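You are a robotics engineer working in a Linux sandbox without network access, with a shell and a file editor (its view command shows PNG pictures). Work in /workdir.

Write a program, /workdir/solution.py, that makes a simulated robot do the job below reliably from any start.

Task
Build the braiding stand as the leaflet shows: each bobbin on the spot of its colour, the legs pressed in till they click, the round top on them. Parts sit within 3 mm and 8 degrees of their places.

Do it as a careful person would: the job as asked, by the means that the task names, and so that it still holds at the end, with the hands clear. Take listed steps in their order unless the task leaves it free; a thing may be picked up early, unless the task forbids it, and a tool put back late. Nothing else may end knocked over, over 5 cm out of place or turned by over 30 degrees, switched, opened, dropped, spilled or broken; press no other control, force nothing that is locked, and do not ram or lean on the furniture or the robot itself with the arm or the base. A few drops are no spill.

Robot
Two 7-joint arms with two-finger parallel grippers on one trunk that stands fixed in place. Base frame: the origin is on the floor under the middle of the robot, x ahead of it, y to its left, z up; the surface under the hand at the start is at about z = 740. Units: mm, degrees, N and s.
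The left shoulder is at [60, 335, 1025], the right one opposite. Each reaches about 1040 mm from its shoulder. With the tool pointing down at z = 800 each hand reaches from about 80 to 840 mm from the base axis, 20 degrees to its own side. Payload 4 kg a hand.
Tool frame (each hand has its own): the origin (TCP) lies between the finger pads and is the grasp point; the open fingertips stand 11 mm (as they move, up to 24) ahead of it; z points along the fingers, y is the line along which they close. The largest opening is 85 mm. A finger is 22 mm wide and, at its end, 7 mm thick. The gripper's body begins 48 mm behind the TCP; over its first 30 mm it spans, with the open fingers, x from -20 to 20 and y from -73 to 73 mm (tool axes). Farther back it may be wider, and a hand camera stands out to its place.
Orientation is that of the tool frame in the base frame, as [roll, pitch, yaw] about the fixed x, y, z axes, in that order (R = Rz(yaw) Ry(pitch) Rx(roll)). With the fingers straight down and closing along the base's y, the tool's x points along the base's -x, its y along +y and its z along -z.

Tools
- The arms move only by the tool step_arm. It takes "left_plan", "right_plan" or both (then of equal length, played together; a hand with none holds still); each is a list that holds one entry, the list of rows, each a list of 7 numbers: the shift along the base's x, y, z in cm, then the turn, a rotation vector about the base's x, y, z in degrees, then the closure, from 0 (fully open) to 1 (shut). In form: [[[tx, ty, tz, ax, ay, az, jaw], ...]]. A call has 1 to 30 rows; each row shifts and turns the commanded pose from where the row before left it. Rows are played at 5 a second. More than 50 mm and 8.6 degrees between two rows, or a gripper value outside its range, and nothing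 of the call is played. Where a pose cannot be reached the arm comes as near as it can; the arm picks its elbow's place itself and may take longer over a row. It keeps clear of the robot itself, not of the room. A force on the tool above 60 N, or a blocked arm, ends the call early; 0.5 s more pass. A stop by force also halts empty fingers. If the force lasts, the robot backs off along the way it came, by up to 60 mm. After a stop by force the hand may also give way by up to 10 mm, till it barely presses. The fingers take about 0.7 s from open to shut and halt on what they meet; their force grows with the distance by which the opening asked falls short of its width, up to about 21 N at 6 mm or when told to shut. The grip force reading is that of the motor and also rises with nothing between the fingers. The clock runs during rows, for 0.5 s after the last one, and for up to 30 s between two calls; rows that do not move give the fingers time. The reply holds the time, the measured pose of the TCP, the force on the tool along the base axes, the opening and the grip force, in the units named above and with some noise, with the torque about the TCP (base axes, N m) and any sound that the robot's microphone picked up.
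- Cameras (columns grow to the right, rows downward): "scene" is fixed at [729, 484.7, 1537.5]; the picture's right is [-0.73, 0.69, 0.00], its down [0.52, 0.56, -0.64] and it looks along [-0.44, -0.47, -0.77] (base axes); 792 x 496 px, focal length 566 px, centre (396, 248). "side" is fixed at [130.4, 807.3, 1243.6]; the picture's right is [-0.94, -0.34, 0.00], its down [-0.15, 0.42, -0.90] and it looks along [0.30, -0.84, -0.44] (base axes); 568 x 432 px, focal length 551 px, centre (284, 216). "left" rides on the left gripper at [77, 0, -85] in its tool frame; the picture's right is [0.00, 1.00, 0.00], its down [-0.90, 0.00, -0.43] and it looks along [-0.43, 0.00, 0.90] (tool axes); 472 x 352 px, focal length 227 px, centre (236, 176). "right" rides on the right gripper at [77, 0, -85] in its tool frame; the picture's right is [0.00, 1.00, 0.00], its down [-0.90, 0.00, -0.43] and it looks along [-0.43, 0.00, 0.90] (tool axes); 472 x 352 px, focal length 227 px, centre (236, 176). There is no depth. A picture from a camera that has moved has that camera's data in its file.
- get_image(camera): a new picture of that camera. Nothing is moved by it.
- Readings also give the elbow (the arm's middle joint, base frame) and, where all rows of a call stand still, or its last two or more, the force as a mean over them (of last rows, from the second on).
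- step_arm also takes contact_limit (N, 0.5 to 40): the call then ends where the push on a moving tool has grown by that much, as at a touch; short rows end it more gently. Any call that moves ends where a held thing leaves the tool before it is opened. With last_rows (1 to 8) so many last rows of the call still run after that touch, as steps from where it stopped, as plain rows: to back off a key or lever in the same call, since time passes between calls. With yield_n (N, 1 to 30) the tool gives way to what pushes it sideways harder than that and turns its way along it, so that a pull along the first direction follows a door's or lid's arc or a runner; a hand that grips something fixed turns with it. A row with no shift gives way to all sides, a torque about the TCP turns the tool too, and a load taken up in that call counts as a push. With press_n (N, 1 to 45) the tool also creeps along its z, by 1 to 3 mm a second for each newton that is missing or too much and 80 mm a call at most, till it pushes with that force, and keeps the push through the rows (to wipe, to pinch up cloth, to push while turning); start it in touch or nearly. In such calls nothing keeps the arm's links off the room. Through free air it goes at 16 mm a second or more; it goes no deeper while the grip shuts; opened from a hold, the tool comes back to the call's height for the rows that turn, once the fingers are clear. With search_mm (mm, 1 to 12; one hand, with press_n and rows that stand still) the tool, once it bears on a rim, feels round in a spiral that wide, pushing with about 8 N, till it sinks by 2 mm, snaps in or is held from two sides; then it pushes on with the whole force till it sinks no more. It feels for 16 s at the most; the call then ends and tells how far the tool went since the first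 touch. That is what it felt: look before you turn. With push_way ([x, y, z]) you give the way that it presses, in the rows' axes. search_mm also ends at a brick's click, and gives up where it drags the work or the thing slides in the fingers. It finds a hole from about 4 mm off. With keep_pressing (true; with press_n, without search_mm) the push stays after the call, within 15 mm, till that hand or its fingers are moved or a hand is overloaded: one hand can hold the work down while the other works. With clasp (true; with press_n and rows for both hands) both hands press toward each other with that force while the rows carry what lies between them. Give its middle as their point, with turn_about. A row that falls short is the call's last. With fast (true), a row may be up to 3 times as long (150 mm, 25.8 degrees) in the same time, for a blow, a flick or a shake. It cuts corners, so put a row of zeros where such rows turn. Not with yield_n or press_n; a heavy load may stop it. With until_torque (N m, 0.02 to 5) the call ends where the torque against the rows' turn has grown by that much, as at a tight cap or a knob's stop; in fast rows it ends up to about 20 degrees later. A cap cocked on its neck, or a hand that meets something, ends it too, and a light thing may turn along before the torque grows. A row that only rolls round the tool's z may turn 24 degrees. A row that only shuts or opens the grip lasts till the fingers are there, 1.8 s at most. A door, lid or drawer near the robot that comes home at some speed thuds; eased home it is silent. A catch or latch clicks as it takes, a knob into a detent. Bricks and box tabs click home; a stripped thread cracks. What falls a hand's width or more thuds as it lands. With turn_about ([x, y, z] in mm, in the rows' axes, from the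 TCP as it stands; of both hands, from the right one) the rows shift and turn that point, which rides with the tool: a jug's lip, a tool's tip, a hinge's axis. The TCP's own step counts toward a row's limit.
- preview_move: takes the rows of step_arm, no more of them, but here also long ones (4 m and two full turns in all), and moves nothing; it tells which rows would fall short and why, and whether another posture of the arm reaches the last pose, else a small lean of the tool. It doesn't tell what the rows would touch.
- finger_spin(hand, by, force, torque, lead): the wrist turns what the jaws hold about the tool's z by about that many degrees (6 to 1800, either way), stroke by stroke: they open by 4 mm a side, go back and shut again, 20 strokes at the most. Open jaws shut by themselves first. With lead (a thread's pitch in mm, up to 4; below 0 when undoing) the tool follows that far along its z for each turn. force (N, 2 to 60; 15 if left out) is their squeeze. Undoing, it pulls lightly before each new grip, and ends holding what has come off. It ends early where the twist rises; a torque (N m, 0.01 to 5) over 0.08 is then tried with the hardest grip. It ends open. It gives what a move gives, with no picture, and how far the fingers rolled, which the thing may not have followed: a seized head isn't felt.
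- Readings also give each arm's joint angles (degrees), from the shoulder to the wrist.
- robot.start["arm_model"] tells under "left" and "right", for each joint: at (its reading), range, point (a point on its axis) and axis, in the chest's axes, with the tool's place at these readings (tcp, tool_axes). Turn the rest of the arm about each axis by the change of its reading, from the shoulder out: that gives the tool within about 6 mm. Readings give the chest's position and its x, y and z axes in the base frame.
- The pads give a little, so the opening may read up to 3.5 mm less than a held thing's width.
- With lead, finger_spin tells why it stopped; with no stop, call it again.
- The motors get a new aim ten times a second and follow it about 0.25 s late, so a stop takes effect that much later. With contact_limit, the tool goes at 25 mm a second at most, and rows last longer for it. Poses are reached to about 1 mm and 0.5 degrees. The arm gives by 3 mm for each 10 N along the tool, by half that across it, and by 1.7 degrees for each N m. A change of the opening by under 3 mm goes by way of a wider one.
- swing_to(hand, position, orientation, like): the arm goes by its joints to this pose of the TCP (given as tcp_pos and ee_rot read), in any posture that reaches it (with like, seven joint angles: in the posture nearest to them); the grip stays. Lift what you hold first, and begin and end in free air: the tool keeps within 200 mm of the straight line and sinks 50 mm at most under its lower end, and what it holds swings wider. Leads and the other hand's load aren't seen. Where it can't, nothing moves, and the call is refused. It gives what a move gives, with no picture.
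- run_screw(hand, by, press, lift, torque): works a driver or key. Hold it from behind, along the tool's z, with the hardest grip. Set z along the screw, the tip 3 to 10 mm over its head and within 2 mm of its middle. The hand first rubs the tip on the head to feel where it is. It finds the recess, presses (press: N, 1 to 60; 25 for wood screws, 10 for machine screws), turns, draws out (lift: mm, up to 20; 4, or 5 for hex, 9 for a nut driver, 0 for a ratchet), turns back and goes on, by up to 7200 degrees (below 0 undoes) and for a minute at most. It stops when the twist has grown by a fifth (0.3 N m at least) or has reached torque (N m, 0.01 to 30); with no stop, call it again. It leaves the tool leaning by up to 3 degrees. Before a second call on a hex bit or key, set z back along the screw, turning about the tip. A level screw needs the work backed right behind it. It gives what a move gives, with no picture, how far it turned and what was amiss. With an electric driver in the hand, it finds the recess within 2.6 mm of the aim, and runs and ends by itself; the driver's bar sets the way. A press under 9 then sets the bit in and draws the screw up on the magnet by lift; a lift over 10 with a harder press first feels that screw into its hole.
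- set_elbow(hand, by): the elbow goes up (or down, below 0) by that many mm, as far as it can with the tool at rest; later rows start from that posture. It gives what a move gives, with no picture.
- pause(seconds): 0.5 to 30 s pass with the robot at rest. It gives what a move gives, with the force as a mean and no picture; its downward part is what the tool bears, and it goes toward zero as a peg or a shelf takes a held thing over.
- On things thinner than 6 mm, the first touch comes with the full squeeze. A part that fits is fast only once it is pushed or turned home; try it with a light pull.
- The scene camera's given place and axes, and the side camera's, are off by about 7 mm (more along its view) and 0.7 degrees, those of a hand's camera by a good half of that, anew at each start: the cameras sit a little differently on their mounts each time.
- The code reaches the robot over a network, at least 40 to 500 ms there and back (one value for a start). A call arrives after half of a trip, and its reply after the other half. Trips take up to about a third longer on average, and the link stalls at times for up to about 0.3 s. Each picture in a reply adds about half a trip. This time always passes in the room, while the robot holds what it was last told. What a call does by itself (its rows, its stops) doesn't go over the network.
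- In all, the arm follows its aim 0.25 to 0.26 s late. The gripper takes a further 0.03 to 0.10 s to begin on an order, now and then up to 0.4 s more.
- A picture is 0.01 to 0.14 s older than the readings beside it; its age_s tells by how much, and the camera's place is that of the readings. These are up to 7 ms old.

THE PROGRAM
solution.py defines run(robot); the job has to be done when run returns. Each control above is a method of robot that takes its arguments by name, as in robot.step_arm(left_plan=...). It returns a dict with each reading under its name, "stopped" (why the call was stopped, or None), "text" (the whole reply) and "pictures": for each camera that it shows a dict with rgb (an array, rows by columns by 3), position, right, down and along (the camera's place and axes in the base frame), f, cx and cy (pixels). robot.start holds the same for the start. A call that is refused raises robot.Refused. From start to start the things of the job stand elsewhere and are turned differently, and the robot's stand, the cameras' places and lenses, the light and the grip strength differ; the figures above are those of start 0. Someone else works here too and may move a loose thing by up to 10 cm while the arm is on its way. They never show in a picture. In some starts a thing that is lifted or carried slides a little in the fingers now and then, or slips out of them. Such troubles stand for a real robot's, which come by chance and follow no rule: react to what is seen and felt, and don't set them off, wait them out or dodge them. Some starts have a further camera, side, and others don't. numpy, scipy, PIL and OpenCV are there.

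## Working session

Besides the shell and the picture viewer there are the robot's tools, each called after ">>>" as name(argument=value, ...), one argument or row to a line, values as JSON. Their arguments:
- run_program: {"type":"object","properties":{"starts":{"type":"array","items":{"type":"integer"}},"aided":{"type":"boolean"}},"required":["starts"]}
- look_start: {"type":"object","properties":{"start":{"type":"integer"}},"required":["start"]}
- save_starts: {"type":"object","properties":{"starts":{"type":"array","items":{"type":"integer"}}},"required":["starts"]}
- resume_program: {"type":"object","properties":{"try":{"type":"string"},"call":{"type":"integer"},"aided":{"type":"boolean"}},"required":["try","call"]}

Start 0 reads:
time_s: 0.0
left_tcp_pos: [420.3, 186.6, 1073.2]
left_ee_rot: [180.0, 0.0, -180.0]
left_wrist_force: [-0.5, -0.6, -0.4]
left_moment: [-0.01, -0.03, 0.01]
left_gripper_width: 85.3
left_finger_force: 0.1
left_joint angles: [-5.3, 13.5, -34.2, 88.6, 7.7, 80.3, 150.5]
left_elbow: [153.2, 347.3, 1433.8]
right_tcp_pos: [444.8, -116.6, 1076.7]
right_ee_rot: [180.0, 0.0, 180.0]
right_wrist_force: [0.0, -0.6, -0.8]
right_moment: [0.01, -0.02, -0.02]
right_gripper_width: 85.2
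right_finger_force: 0.0
right_joint angles: [10.2, 20.0, -27.5, 78.7, 9.2, 83.4, 142.7]
right_elbow: [199.5, -309.4, 1420.7]
chest position: [-0.1, -0.0, 1024.9]
chest axes: [[1.0, 0.0, 0.0], [0.0, 1.0, 0.0], [0.0, 0.0, 1.0]]
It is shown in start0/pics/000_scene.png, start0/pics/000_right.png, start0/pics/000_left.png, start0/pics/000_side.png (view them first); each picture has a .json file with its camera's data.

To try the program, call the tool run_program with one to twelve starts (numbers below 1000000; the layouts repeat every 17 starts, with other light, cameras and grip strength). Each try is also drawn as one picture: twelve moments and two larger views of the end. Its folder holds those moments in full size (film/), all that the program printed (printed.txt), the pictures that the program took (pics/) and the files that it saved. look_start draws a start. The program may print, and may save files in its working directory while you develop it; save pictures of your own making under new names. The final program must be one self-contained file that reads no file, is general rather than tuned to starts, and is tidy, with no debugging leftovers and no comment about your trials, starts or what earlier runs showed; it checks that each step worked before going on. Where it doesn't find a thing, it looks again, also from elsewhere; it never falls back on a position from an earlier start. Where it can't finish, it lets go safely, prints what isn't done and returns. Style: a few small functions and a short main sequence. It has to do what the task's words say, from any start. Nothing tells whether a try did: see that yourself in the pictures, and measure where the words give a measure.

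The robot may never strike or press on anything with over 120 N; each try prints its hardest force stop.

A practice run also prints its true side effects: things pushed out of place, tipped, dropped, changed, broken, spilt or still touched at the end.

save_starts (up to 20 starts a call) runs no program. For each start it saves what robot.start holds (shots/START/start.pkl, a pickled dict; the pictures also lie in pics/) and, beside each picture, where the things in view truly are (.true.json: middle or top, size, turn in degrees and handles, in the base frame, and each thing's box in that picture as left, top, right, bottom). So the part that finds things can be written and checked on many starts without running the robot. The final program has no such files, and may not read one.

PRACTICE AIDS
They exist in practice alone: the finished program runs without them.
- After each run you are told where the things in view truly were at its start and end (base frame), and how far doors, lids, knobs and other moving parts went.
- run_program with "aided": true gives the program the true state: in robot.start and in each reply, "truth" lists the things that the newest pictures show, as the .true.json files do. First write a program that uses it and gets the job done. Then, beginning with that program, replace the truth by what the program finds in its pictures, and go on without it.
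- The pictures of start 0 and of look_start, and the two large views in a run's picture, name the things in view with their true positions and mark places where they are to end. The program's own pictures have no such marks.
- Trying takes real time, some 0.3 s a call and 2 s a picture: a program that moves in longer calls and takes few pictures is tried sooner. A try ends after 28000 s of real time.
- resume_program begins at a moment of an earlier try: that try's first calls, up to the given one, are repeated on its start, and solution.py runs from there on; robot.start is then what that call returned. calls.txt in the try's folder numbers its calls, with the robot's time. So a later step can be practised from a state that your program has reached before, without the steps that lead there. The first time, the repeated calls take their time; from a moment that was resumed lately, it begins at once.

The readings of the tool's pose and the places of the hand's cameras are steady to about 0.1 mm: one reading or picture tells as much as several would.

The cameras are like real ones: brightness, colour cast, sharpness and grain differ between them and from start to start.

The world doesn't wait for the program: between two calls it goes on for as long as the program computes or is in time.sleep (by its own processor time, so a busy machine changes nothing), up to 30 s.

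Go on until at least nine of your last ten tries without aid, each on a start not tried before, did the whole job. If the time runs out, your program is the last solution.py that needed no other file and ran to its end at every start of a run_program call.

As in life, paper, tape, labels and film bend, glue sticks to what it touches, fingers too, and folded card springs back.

```bash
cd /workdir && ls -laR . | head -50 && for f in start0/pics/*.json; do echo $f; cat $f; echo; done; nproc; free -g; python3 -V
```

```text
.:
total 16
drwxr-xr-x  4 agent agent 4096 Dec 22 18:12 .
drwxr-xr-x 22 root  root  4096 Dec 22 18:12 ..
drwxr-xr-x  2 agent agent 4096 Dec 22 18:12 pics
drwxr-xr-x  3 agent agent 4096 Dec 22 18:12 start0

./pics:
total 8
drwxr-xr-x 2 agent agent 4096 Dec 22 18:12 .
drwxr-xr-x 4 agent agent 4096 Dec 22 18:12 ..

./start0:
total 12
drwxr-xr-x 3 agent agent 4096 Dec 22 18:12 .
drwxr-xr-x 4 agent agent 4096 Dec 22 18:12 ..
drwxr-xr-x 2 agent agent 4096 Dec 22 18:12 pics

./start0/pics:
total 1460
drwxr-xr-x 2 agent agent   4096 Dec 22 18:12 .
drwxr-xr-x 3 agent agent   4096 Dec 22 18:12 ..
-rw-r--r-- 1 agent agent    193 Jan  1  1970 000_left.json
-rw-r--r-- 1 agent agent 229202 Jan  1  1970 000_left.png
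-rw-r--r-- 1 agent agent    193 Jan  1  1970 000_right.json
-rw-r--r-- 1 agent agent 224224 Jan  1  1970 000_right.png
-rw-r--r-- 1 agent agent    196 Jan  1  1970 000_scene.json
-rw-r--r-- 1 agent agent 635119 Jan  1  1970 000_scene.png
-rw-r--r-- 1 agent agent    197 Jan  1  1970 000_side.json
-rw-r--r-- 1 agent agent 373185 Jan  1  1970 000_side.png
start0/pics/000_left.json
{"position": [343.8, 186.0, 1157.8], "right": [-0.0015, 1.0, 0.0005], "down": [0.9022, 0.0011, 0.4313], "along": [0.4313, 0.0011, -0.9022], "f": 226.6, "cx": 236.0, "cy": 176.0, "age_s": 0.035}
start0/pics/000_right.json
{"position": [368.7, -115.0, 1161.8], "right": [-0.0013, 1.0, 0.0005], "down": [0.9023, 0.0009, 0.4311], "along": [0.4311, 0.001, -0.9023], "f": 226.6, "cx": 236.0, "cy": 176.0, "age_s": 0.047}
start0/pics/000_scene.json
{"position": [729.0, 484.7, 1537.5], "right": [-0.7283, 0.6852, 0.0], "down": [0.5244, 0.5574, -0.6436], "along": [-0.4411, -0.4688, -0.7653], "f": 565.7, "cx": 396.0, "cy": 248.0, "age_s": 0.069}
start0/pics/000_side.json
{"position": [130.4, 807.3, 1243.6], "right": [-0.9421, -0.3354, 0.0], "down": [-0.1486, 0.4175, -0.8965], "along": [0.3007, -0.8445, -0.4431], "f": 551.4, "cx": 284.0, "cy": 216.0, "age_s": 0.078}
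2
               total        used        free      shared  buff/cache   available
Mem:               3           0           3           0           0           3
Swap:              0           0           0
Python 3.13.15
```

View /workdir/start0/pics/000_scene.png

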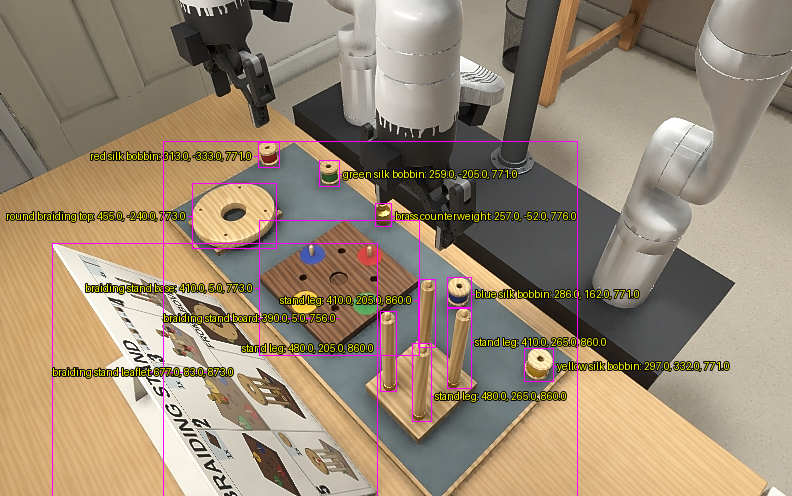

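View /workdir/start0/pics/000_right.png

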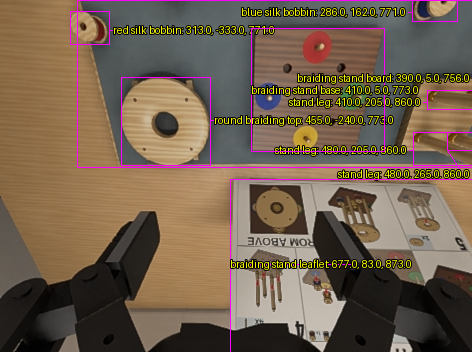

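View /workdir/start0/pics/000_left.png

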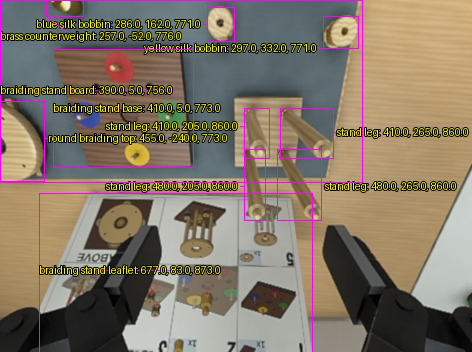

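View /workdir/start0/pics/000_side.png

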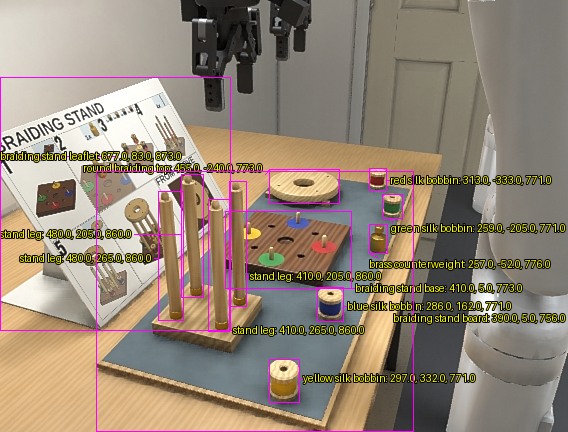

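>>> save_starts(
  starts=[0,1,2,3,4,5,6,7,8,9,10,11,12,13,14,15,16],
)

```text
shots/0: start.pkl, pics/000_scene.true.json, pics/000_right.true.json, pics/000_left.true.json, pics/000_side.true.json
shots/1: start.pkl, pics/000_scene.true.json, pics/000_right.true.json, pics/000_left.true.json, pics/000_side.true.json
shots/2: start.pkl, pics/000_scene.true.json, pics/000_right.true.json, pics/000_left.true.json, pics/000_side.true.json
shots/3: start.pkl, pics/000_scene.true.json, pics/000_right.true.json, pics/000_left.true.json, pics/000_side.true.json
shots/4: start.pkl, pics/000_scene.true.json, pics/000_right.true.json, pics/000_left.true.json, pics/000_side.true.json
shots/5: start.pkl, pics/000_scene.true.json, pics/000_right.true.json, pics/000_left.true.json, pics/000_side.true.json
shots/6: start.pkl, pics/000_scene.true.json, pics/000_right.true.json, pics/000_left.true.json, pics/000_side.true.json
shots/7: start.pkl, pics/000_scene.true.json, pics/000_right.true.json, pics/000_left.true.json, pics/000_side.true.json
shots/8: start.pkl, pics/000_scene.true.json, pics/000_right.true.json, pics/000_left.true.json, pics/000_side.true.json
shots/9: start.pkl, pics/000_scene.true.json, pics/000_right.true.json, pics/000_left.true.json, pics/000_side.true.json
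shots/10: start.pkl, pics/000_scene.true.json, pics/000_right.true.json, pics/000_left.true.json, pics/000_side.true.json
shots/11: start.pkl, pics/000_scene.true.json, pics/000_right.true.json, pics/000_left.true.json, pics/000_side.true.json
shots/12: start.pkl, pics/000_scene.true.json, pics/000_right.true.json, pics/000_left.true.json, pics/000_side.true.json
shots/13: start.pkl, pics/000_scene.true.json, pics/000_right.true.json, pics/000_left.true.json, pics/000_side.true.json
shots/14: start.pkl, pics/000_scene.true.json, pics/000_right.true.json, pics/000_left.true.json, pics/000_side.true.json
shots/15: start.pkl, pics/000_scene.true.json, pics/000_right.true.json, pics/000_left.true.json, pics/000_side.true.json
shots/16: start.pkl, pics/000_scene.true.json, pics/000_right.true.json, pics/000_left.true.json, pics/000_side.true.json
```

```bash
cd /workdir && ls shots/0 shots/0/pics && cat shots/0/pics/000_scene.true.json && python3 -c "
import pickle
d=pickle.load(open('shots/0/start.pkl','rb'))
for k,v in d.items():
    if k=='pictures':
        for c,p in v.items(): print(c,{a:(b if a!='rgb' else b.shape) for a,b in p.items()})
    else: print(k,repr(v))
"; pip list 2>/dev/null
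```

```text
shots/0:
pics
start.pkl

shots/0/pics:
000_left.json
000_left.png
000_left.true.json
000_right.json
000_right.png
000_right.true.json
000_scene.json
000_scene.png
000_scene.true.json
000_side.json
000_side.png
000_side.true.json
{"time_s": 0.0, "things": [{"name": "round braiding top", "centre": [455.0, -240.0, 773.0], "size": [150.0, 150.0, 18.0], "yaw": -90.0, "tilt": 0, "foot_top_z": [764.0, 782.0], "box": [192, 183, 276, 248]}, {"name": "red silk bobbin", "centre": [313.0, -333.0, 771.0], "size": [36.0, 36.0, 38.0], "yaw": -21.0, "tilt": 0, "foot_top_z": [752.0, 790.0], "box": [258, 142, 279, 167]}, {"name": "blue silk bobbin", "centre": [286.0, 162.0, 771.0], "size": [36.0, 36.0, 38.0], "yaw": -75.0, "tilt": 0, "foot_top_z": [752.0, 790.0], "box": [447, 277, 471, 307]}, {"name": "yellow silk bobbin", "centre": [297.0, 332.0, 771.0], "size": [36.0, 36.0, 38.0], "yaw": -45.0, "tilt": 0, "foot_top_z": [752.0, 790.0], "box": [524, 348, 553, 381]}, {"name": "green silk bobbin", "centre": [259.0, -205.0, 771.0], "size": [36.0, 36.0, 38.0], "yaw": -33.0, "tilt": 0, "foot_top_z": [752.0, 790.0], "box": [319, 160, 339, 186]}, {"name": "brass counterweight", "centre": [257.0, -52.0, 776.0], "size": [28.0, 28.0, 48.0], "yaw": -10.0, "tilt": 0, "foot_top_z": [752.0, 800.0], "box": [375, 203, 391, 226]}, {"name": "stand leg", "centre": [410.0, 265.0, 860.0], "size": [18.0, 18.0, 204.0], "yaw": -90.0, "tilt": 0, "foot_top_z": [758.0, 962.0], "box": [447, 308, 471, 388]}, {"name": "stand leg", "centre": [410.0, 205.0, 860.0], "size": [18.0, 18.0, 204.0], "yaw": -90.0, "tilt": 0, "foot_top_z": [758.0, 962.0], "box": [418, 279, 435, 347]}, {"name": "stand leg", "centre": [480.0, 265.0, 860.0], "size": [18.0, 18.0, 204.0], "yaw": -90.0, "tilt": 0, "foot_top_z": [758.0, 962.0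], "box": [412, 343, 431, 421]}, {"name": "stand leg", "centre": [480.0, 205.0, 860.0], "size": [18.0, 18.0, 204.0], "yaw": -90.0, "tilt": 0, "foot_top_z": [758.0, 962.0], "box": [380, 311, 396, 391]}, {"name": "braiding stand base", "centre": [410.0, 5.0, 773.0], "size": [190.0, 190.0, 42.0], "yaw": -90.0, "tilt": 0, "foot_top_z": [752.0, 794.0], "box": [259, 220, 419, 355]}, {"name": "braiding stand board", "centre": [390.0, 5.0, 756.0], "size": [720.0, 310.0, 32.0], "yaw": -90.0, "tilt": 0, "foot_top_z": [740.0, 772.0], "box": [163, 141, 577, 496]}, {"name": "braiding stand leaflet", "centre": [677.0, 83.0, 873.0], "size": [420.0, 193.0, 265.0], "yaw": -92.0, "tilt": 0, "foot_top_z": [740.0, 1005.0], "box": [52, 243, 377, 496]}]}stopped None
text 'time_s: 0.0\nleft_tcp_pos: [420.3, 186.6, 1073.2]\nleft_ee_rot: [180.0, 0.0, -180.0]\nleft_wrist_force: [-0.5, -0.6, -0.4]\nleft_moment: [-0.01, -0.03, 0.01]\nleft_gripper_width: 85.3\nleft_finger_force: 0.1\nleft_joint angles: [-5.3, 13.5, -34.2, 88.6, 7.7, 80.3, 150.5]\nleft_elbow: [153.2, 347.3, 1433.8]\nright_tcp_pos: [444.8, -116.6, 1076.7]\nright_ee_rot: [180.0, 0.0, 180.0]\nright_wrist_force: [0.0, -0.6, -0.8]\nright_moment: [0.01, -0.02, -0.02]\nright_gripper_width: 85.2\nright_finger_force: 0.0\nright_joint angles: [10.2, 20.0, -27.5, 78.7, 9.2, 83.4, 142.7]\nright_elbow: [199.5, -309.4, 1420.7]\nchest position: [-0.1, -0.0, 1024.9]\nchest axes: [[1.0, 0.0, 0.0], [0.0, 1.0, 0.0], [0.0, 0.0, 1.0]]'
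time_s 0.0
left_tcp_pos [420.3, 186.6, 1073.2]
left_ee_rot [180.0, 0.0, -180.0]
left_wrist_force [-0.5, -0.6, -0.4]
left_moment [-0.01, -0.03, 0.01]
left_gripper_width 85.3
left_finger_force 0.1
left_joint angles [-5.3, 13.5, -34.2, 88.6, 7.7, 80.3, 150.5]
left_elbow [153.2, 347.3, 1433.8]
right_tcp_pos [444.8, -116.6, 1076.7]
right_ee_rot [180.0, 0.0, 180.0]
right_wrist_force [0.0, -0.6, -0.8]
right_moment [0.01, -0.02, -0.02]
right_gripper_width 85.2
right_finger_force 0.0
right_joint angles [10.2, 20.0, -27.5, 78.7, 9.2, 83.4, 142.7]
right_elbow [199.5, -309.4, 1420.7]
chest position [-0.1, -0.0, 1024.9]
chest axes [[1.0, 0.0, 0.0], [0.0, 1.0, 0.0], [0.0, 0.0, 1.0]]
scene {'position': array([ 729. ,  484.7, 1537.5]), 'right': array([-0.7283,  0.6852,  0.    ]), 'down': array([ 0.5244,  0.5574, -0.6436]), 'along': array([-0.4411, -0.4688, -0.7653]), 'f': 565.7, 'cx': 396.0, 'cy': 248.0, 'age_s': 0.069, 'rgb': (496, 792, 3)}
right {'position': array([ 368.7, -115. , 1161.8]), 'right': array([-1.3e-03,  1.0e+00,  5.0e-04]), 'down': array([9.023e-01, 9.000e-04, 4.311e-01]), 'along': array([ 0.4311,  0.001 , -0.9023]), 'f': 226.6, 'cx': 236.0, 'cy': 176.0, 'age_s': 0.047, 'rgb': (352, 472, 3)}
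left {'position': array([ 343.8,  186. , 1157.8]), 'right': array([-1.5e-03,  1.0e+00,  5.0e-04]), 'down': array([0.9022, 0.0011, 0.4313]), 'along': array([ 0.4313,  0.0011, -0.9022]), 'f': 226.6, 'cx': 236.0, 'cy': 176.0, 'age_s': 0.035, 'rgb': (352, 472, 3)}
side {'position': array([ 130.4,  807.3, 1243.6]), 'right': array([-0.9421, -0.3354,  0.    ]), 'down': array([-0.1486,  0.4175, -0.8965]), 'along': array([ 0.3007, -0.8445, -0.4431]), 'f': 551.4, 'cx': 284.0, 'cy': 216.0, 'age_s': 0.078, 'rgb': (432, 568, 3)}
arm_model {'left': {'at': [-5.27, 13.5, -34.23, 88.55, 7.66, 80.3, 150.47], 'range': [[-175.0, 175.0], [-126.0, 126.0], [-175.0, 175.0], [2.0, 145.0], [-175.0, 175.0], [-117.0, 117.0], [-175.0, 175.0]], 'point': [[60.0, 330.0, -128.4], [59.5, 335.4, 0.0], [107.8, 346.2, 204.6], [153.7, 345.1, 410.0], [329.5, 238.3, 375.7], [420.3, 186.7, 357.9], [420.2, 186.6, 190.4]], 'axis': [[0.0, 0.0, -1.0], [-0.0918, 0.9958, 0.0], [0.2325, 0.0214, 0.9724], [0.4689, 0.8735, -0.1313], [0.8577, -0.4857, -0.1684], [0.4928, 0.8702, 0.0], [0.0, 0.0, -1.0]], 'slides': [False, False, False, False, False, False, False], 'tcp': [420.2, 186.6, 48.4], 'tool_axes': [[-1.0, -0.0001, 0.0], [-0.0001, 1.0, 0.0], [0.0, 0.0, -1.0]]}, 'right': {'at': [10.19, 20.04, -27.47, 78.72, 9.15, 83.43, 142.72], 'range': [[-175.0, 175.0], [-126.0, 126.0], [-175.0, 175.0], [2.0, 145.0], [-175.0, 175.0], [-117.0, 117.0], [-175.0, 175.0]], 'point': [[60.0, -330.0, -128.4], [61.0, -335.3, 0.0], [133.0, -328.8, 197.6], [200.3, -311.0, 396.3], [361.3, -180.5, 373.4], [444.9, -116.6, 361.3], [444.8, -116.4, 193.8]], 'axis': [[0.0, 0.0, 1.0], [-0.177, 0.9842, 0.0], [-0.3373, -0.0607, -0.9394], [-0.5835, 0.7966, 0.1581], [-0.7904, -0.6018, 0.1145], [-0.6057, 0.7957, 0.0], [0.0001, 0.0, 1.0]], 'slides': [False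, False, False, False, False, False, False], 'tcp': [444.8, -116.4, 51.8], 'tool_axes': [[-1.0, 0.0, 0.0001], [0.0, 1.0, 0.0], [-0.0001, 0.0, -1.0]]}}
```

```bash
cd /workdir && mkdir -p tmp && cat > tmp/up.py <<'E'
import sys,cv2
a=cv2.imread(sys.argv[1])
x0,y0,x1,y1,s=map(int,sys.argv[3:8])
a=cv2.resize(a[y0:y1,x0:x1],None,fx=s,fy=s,interpolation=cv2.INTER_CUBIC)
if len(sys.argv)>8: a=cv2.rotate(a,int(sys.argv[8]))
cv2.imwrite(sys.argv[2],a)
E
python3 tmp/up.py shots/0/pics/000_side.png tmp/a.png 0 70 430 430 3
python3 tmp/up.py shots/0/pics/000_scene.png tmp/b.png 140 120 600 496 3
python3 - <<'E'
import json,glob
for s in range(17):
    t=json.load(open(f'shots/{s}/pics/000_scene.true.json'))
    print(s)
    print('  '+' | '.join(f"{x['name'].replace('braiding','').replace('stand','').replace('silk bobbin','').strip()} {[int(v) for v in x['centre']]} {x['yaw']:.0f}" for x in t['things']))
E
```

```text
0
  round  top [455, -240, 773] -90 | red [313, -333, 771] -21 | blue [286, 162, 771] -75 | yellow [297, 332, 771] -45 | green [259, -205, 771] -33 | brass counterweight [257, -52, 776] -10 | leg [410, 265, 860] -90 | leg [410, 205, 860] -90 | leg [480, 265, 860] -90 | leg [480, 205, 860] -90 | base [410, 5, 773] -90 | board [390, 5, 756] -90 | leaflet [677, 83, 873] -92
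1
  round  top [555, -290, 773] -90 | red [378, -454, 758] -177 | blue [664, 221, 759] 169 | yellow [371, 167, 771] -79 | green [424, -291, 771] -127 | brass counterweight [508, 95, 776] 18 | leg [510, 215, 860] -90 | leg [510, 155, 860] -90 | leg [580, 215, 860] -90 | leg [580, 155, 860] -90 | base [510, -45, 773] -90 | board [490, -45, 756] -90
2
  round  top [605, -290, 773] -90 | red [390, -187, 771] 6 | blue [408, 309, 771] -180 | yellow [526, 298, 771] 64 | green [452, -289, 771] 165 | brass counterweight [352, -21, 754] -90 | leg [560, 215, 860] -90 | leg [560, 155, 860] -90 | leg [630, 215, 860] -90 | leg [630, 155, 860] -90 | base [560, -45, 773] -90 | board [540, -45, 756] -90
3
  round  top [455, -340, 773] -90 | red [269, -501, 758] -178 | blue [267, -116, 771] 97 | yellow [251, 99, 771] -66 | green [271, -36, 771] -17 | brass counterweight [312, -405, 776] -86 | leg [410, 165, 860] -90 | leg [410, 105, 860] -90 | leg [480, 165, 860] -90 | leg [480, 105, 860] -90 | base [410, -95, 773] -90 | leaflet [698, -107, 873] -95 | board [390, -95, 756] -90
4
  round  top [455, -340, 773] -90 | red [299, -342, 771] 66 | blue [497, 225, 771] -150 | yellow [280, -110, 771] 9 | green [433, -229, 771] -71 | brass counterweight [259, 32, 776] -35 | leg [410, 165, 860] -90 | leg [410, 105, 860] -90 | leg [480, 165, 860] -90 | leg [480, 105, 860] -90 | leaflet [683, -179, 873] -92 | base [410, -95, 773] -90 | board [390, -95, 756] -90
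5
  round  top [505, -290, 773] -90 | red [313, -426, 759] 75 | blue [617, 254, 763] 123 | yellow [341, 179, 771] -105 | green [380, -267, 771] -152 | brass counterweight [313, -66, 776] -36 | leg [460, 215, 860] -90 | leg [460, 155, 860] -90 | leg [530, 215, 860] -90 | leg [530, 155, 860] -90 | base [460, -45, 773] -90 | board [440, -45, 756] -90
6
  round  top [555, -190, 773] -90 | red [443, -238, 771] -19 | blue [493, 402, 771] 22 | yellow [427, 312, 771] -13 | green [435, -323, 759] -9 | brass counterweight [387, -171, 776] -38 | leg [510, 315, 860] -90 | leg [510, 255, 860] -90 | leg [580, 315, 860] -90 | leg [580, 255, 860] -90 | base [510, 55, 773] -90 | board [490, 55, 756] -90 | leaflet [789, 87, 873] -97
7
  round  top [455, -290, 773] -90 | red [378, -399, 771] -78 | blue [325, 281, 771] -26 | yellow [440, 301, 771] -179 | green [332, -185, 771] 36 | brass counterweight [268, -141, 776] -72 | leg [410, 215, 860] -90 | leg [410, 155, 860] -90 | leg [480, 215, 860] -90 | leg [480, 155, 860] -90 | leaflet [683, 9, 873] -86 | base [410, -45, 773] -90 | board [390, -45, 756] -90
8
  round  top [505, -290, 773] -90 | red [291, -108, 771] 162 | blue [641, 280, 758] 88 | yellow [298, 123, 771] -43 | green [293, 56, 771] -6 | brass counterweight [363, 155, 776] -73 | leg [460, 215, 860] -90 | leg [460, 155, 860] -90 | leg [530, 215, 860] -90 | leg [530, 155, 860] -90 | base [460, -45, 773] -90 | board [440, -45, 756] -90 | leaflet [740, 2, 873] -91
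9
  round  top [455, -240, 773] -90 | red [331, -193, 771] 36 | blue [359, 253, 771] 17 | yellow [278, 412, 758] -3 | green [241, -197, 771] 16 | brass counterweight [488, -124, 776] -29 | leg [410, 265, 860] -90 | leg [410, 205, 860] -90 | leg [480, 265, 860] -90 | leg [480, 205, 860] -90 | base [410, 5, 773] -90 | board [390, 5, 756] -90 | leaflet [706, -2, 873] -88
10
  round  top [555, -240, 773] -90 | red [427, -289, 771] -105 | blue [532, 340, 771] -167 | yellow [635, 206, 771] 113 | green [336, -304, 771] -91 | brass counterweight [447, 137, 776] -162 | leg [510, 265, 860] -90 | leg [510, 205, 860] -90 | leg [580, 265, 860] -90 | leg [580, 205, 860] -90 | base [510, 5, 773] -90 | board [490, 5, 756] -90 | leaflet [797, -34, 873] -96
11
  round  top [505, -240, 773] -90 | red [332, -192, 771] -17 | blue [586, 177, 771] 19 | yellow [369, 315, 771] 168 | green [311, -66, 771] 38 | brass counterweight [292, 147, 776] -143 | leg [460, 265, 860] -90 | leg [460, 205, 860] -90 | leg [530, 265, 860] -90 | leg [530, 205, 860] -90 | base [460, 5, 773] -90 | board [440, 5, 756] -90 | leaflet [742, 127, 873] -85
12
  round  top [655, -240, 773] -90 | red [440, -129, 771] 88 | blue [462, 220, 771] -160 | yellow [469, 134, 771] 90 | green [459, -299, 771] 173 | brass counterweight [545, -231, 776] 98 | leg [610, 265, 860] -90 | leg [610, 205, 860] -90 | leg [680, 265, 860] -90 | leg [680, 205, 860] -90 | base [610, 5, 773] -90 | board [590, 5, 756] -90
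13
  round  top [555, -240, 773] -90 | red [350, -352, 771] 171 | blue [367, 32, 771] 178 | yellow [357, 329, 771] 87 | green [342, -17, 771] 0 | brass counterweight [545, -345, 776] -76 | leg [510, 265, 860] -90 | leg [510, 205, 860] -90 | leg [580, 265, 860] -90 | leg [580, 205, 860] -90 | base [510, 5, 773] -90 | board [490, 5, 756] -90 | leaflet [796, -61, 873] -88
14
  round  top [505, -190, 773] -90 | red [326, -328, 759] 110 | blue [580, 387, 771] -92 | yellow [319, -37, 771] 134 | green [429, -342, 758] -177 | brass counterweight [288, -217, 776] 29 | leg [460, 315, 860] -90 | leg [460, 255, 860] -90 | leg [530, 315, 860] -90 | leg [530, 255, 860] -90 | base [460, 55, 773] -90 | board [440, 55, 756] -90 | leaflet [760, 1, 873] -79
15
  round  top [455, -240, 773] -90 | red [346, -225, 771] -88 | blue [252, 173, 771] 94 | yellow [528, 345, 771] -127 | green [346, 135, 771] -97 | brass counterweight [328, -328, 776] 69 | leg [410, 265, 860] -90 | leg [410, 205, 860] -90 | leg [480, 265, 860] -90 | leg [480, 205, 860] -90 | base [410, 5, 773] -90 | board [390, 5, 756] -90 | leaflet [695, 123, 873] -93
16
  round  top [455, -290, 773] -90 | red [253, -316, 771] 16 | blue [296, 279, 771] 113 | yellow [464, 305, 771] -117 | green [280, -437, 758] -4 | brass counterweight [265, 89, 776] 40 | leg [410, 215, 860] -90 | leg [410, 155, 860] -90 | leg [480, 215, 860] -90 | leg [480, 155, 860] -90 | leaflet [695, -102, 873] -83 | base [410, -45, 773] -90 | board [390, -45, 756] -90
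```

View /workdir/tmp/a.png

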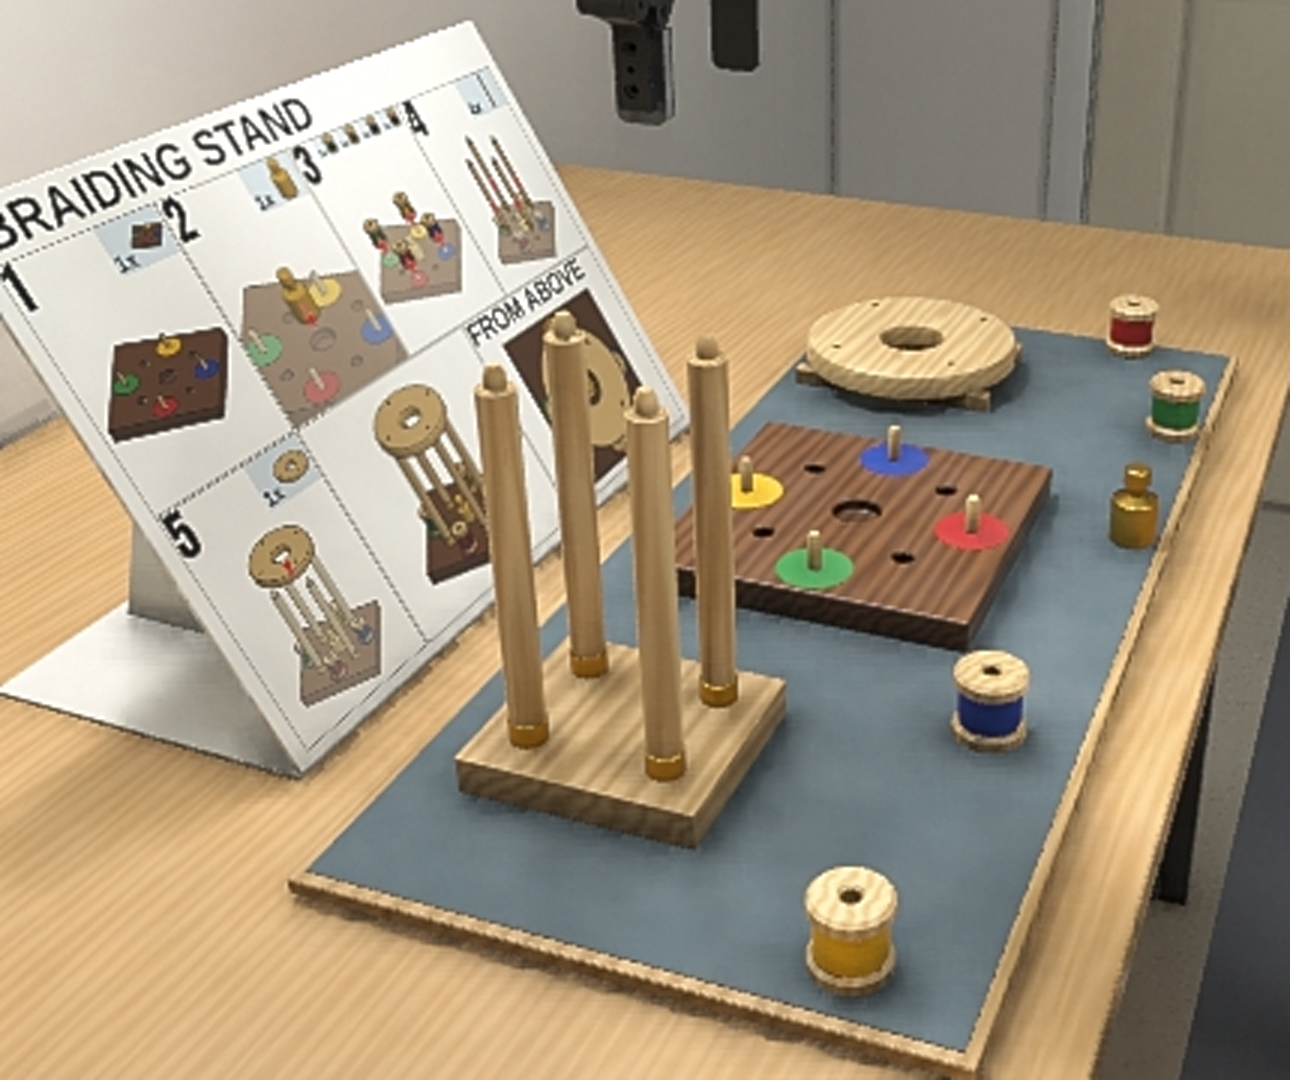

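View /workdir/tmp/b.png

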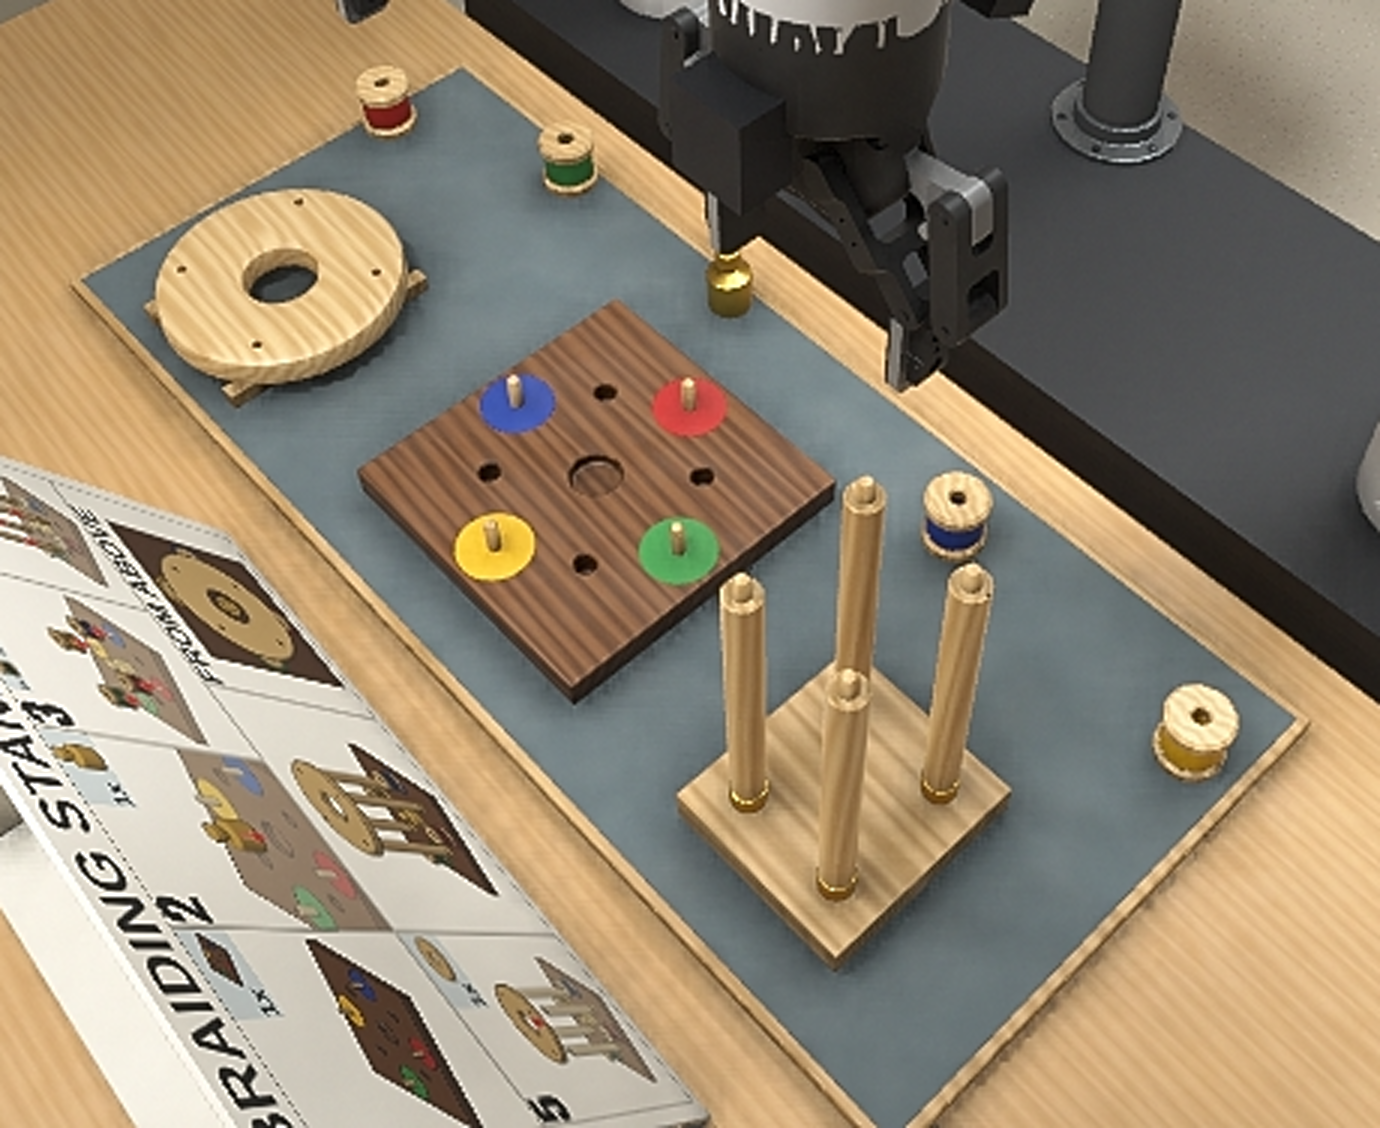

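```bash
cd /workdir && python3 - <<'E'
import json,cv2,numpy as np
for g,ss in enumerate([range(1,5),range(5,9),range(9,13),range(13,17)]):
    ims=[]
    for s in ss:
        a=cv2.imread(f'shots/{s}/pics/000_scene.png'); print(s,a.shape)
        a=cv2.resize(a,(792,496)); cv2.putText(a,str(s),(10,30),0,1,(0,0,255),2); ims.append(a)
    cv2.imwrite(f'tmp/m{g}.png',np.vstack([np.hstack(ims[:2]),np.hstack(ims[2:])]))
for s in range(17):
    t=json.load(open(f'shots/{s}/pics/000_scene.true.json'))
    for x in t['things']:
        if x['tilt']!=0 or (('bobbin' in x['name'] or 'weight' in x['name']) and x['foot_top_z'][0]!=752): print(s,x)
E
```

```text
1 (496, 792, 3)
2 (496, 792, 3)
3 (496, 792, 3)
4 (496, 792, 3)
5 (496, 792, 3)
6 (496, 792, 3)
7 (496, 792, 3)
8 (496, 792, 3)
9 (496, 792, 3)
10 (496, 792, 3)
11 (496, 792, 3)
12 (496, 792, 3)
13 (496, 792, 3)
14 (496, 792, 3)
15 (496, 792, 3)
16 (496, 792, 3)
1 {'name': 'red silk bobbin', 'centre': [378.0, -454.0, 758.0], 'size': [36.0, 36.0, 38.0], 'yaw': -177.0, 'tilt': 90, 'foot_top_z': [733.0, 783.0], 'box': [470, 153, 486, 173]}
1 {'name': 'blue silk bobbin', 'centre': [664.0, 221.0, 759.0], 'size': [36.0, 36.0, 38.0], 'yaw': 169.0, 'tilt': 0, 'foot_top_z': [740.0, 778.0], 'box': [257, 349, 281, 379]}
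2 {'name': 'brass counterweight', 'centre': [352.0, -21.0, 754.0], 'size': [28.0, 28.0, 48.0], 'yaw': -90.0, 'tilt': 90, 'foot_top_z': [738.0, 770.0], 'box': [263, 320, 300, 343]}
3 {'name': 'red silk bobbin', 'centre': [269.0, -501.0, 758.0], 'size': [36.0, 36.0, 38.0], 'yaw': -178.0, 'tilt': 90, 'foot_top_z': [736.0, 779.0], 'box': [599, 222, 630, 250]}
5 {'name': 'red silk bobbin', 'centre': [313.0, -426.0, 759.0], 'size': [36.0, 36.0, 38.0], 'yaw': 75.0, 'tilt': 0, 'foot_top_z': [740.0, 778.0], 'box': [562, 203, 587, 232]}
5 {'name': 'blue silk bobbin', 'centre': [617.0, 254.0, 763.0], 'size': [36.0, 36.0, 38.0], 'yaw': 123.0, 'tilt': 21, 'foot_top_z': [737.0, 790.0], 'box': [104, 314, 138, 348]}
6 {'name': 'green silk bobbin', 'centre': [435.0, -323.0, 759.0], 'size': [36.0, 36.0, 38.0], 'yaw': -9.0, 'tilt': 0, 'foot_top_z': [740.0, 778.0], 'box': [271, 171, 288, 192]}
8 {'name': 'blue silk bobbin', 'centre': [641.0, 280.0, 758.0], 'size': [36.0, 36.0, 38.0], 'yaw': 88.0, 'tilt': 90, 'foot_top_z': [735.0, 781.0], 'box': [429, 175, 453, 195]}
9 {'name': 'yellow silk bobbin', 'centre': [278.0, 412.0, 758.0], 'size': [36.0, 36.0, 38.0], 'yaw': -3.0, 'tilt': 90, 'foot_top_z': [733.0, 783.0], 'box': [343, 188, 360, 208]}
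14 {'name': 'red silk bobbin', 'centre': [326.0, -328.0, 759.0], 'size': [36.0, 36.0, 38.0], 'yaw': 110.0, 'tilt': 0, 'foot_top_z': [740.0, 778.0], 'box': [344, 433, 368, 466]}
14 {'name': 'green silk bobbin', 'centre': [429.0, -342.0, 758.0], 'size': [36.0, 36.0, 38.0], 'yaw': -177.0, 'tilt': 90, 'foot_top_z': [733.0, 783.0], 'box': [409, 432, 437, 465]}
16 {'name': 'green silk bobbin', 'centre': [280.0, -437.0, 758.0], 'size': [36.0, 36.0, 38.0], 'yaw': -4.0, 'tilt': 90, 'foot_top_z': [734.0, 782.0], 'box': [374, 437, 401, 474]}
```

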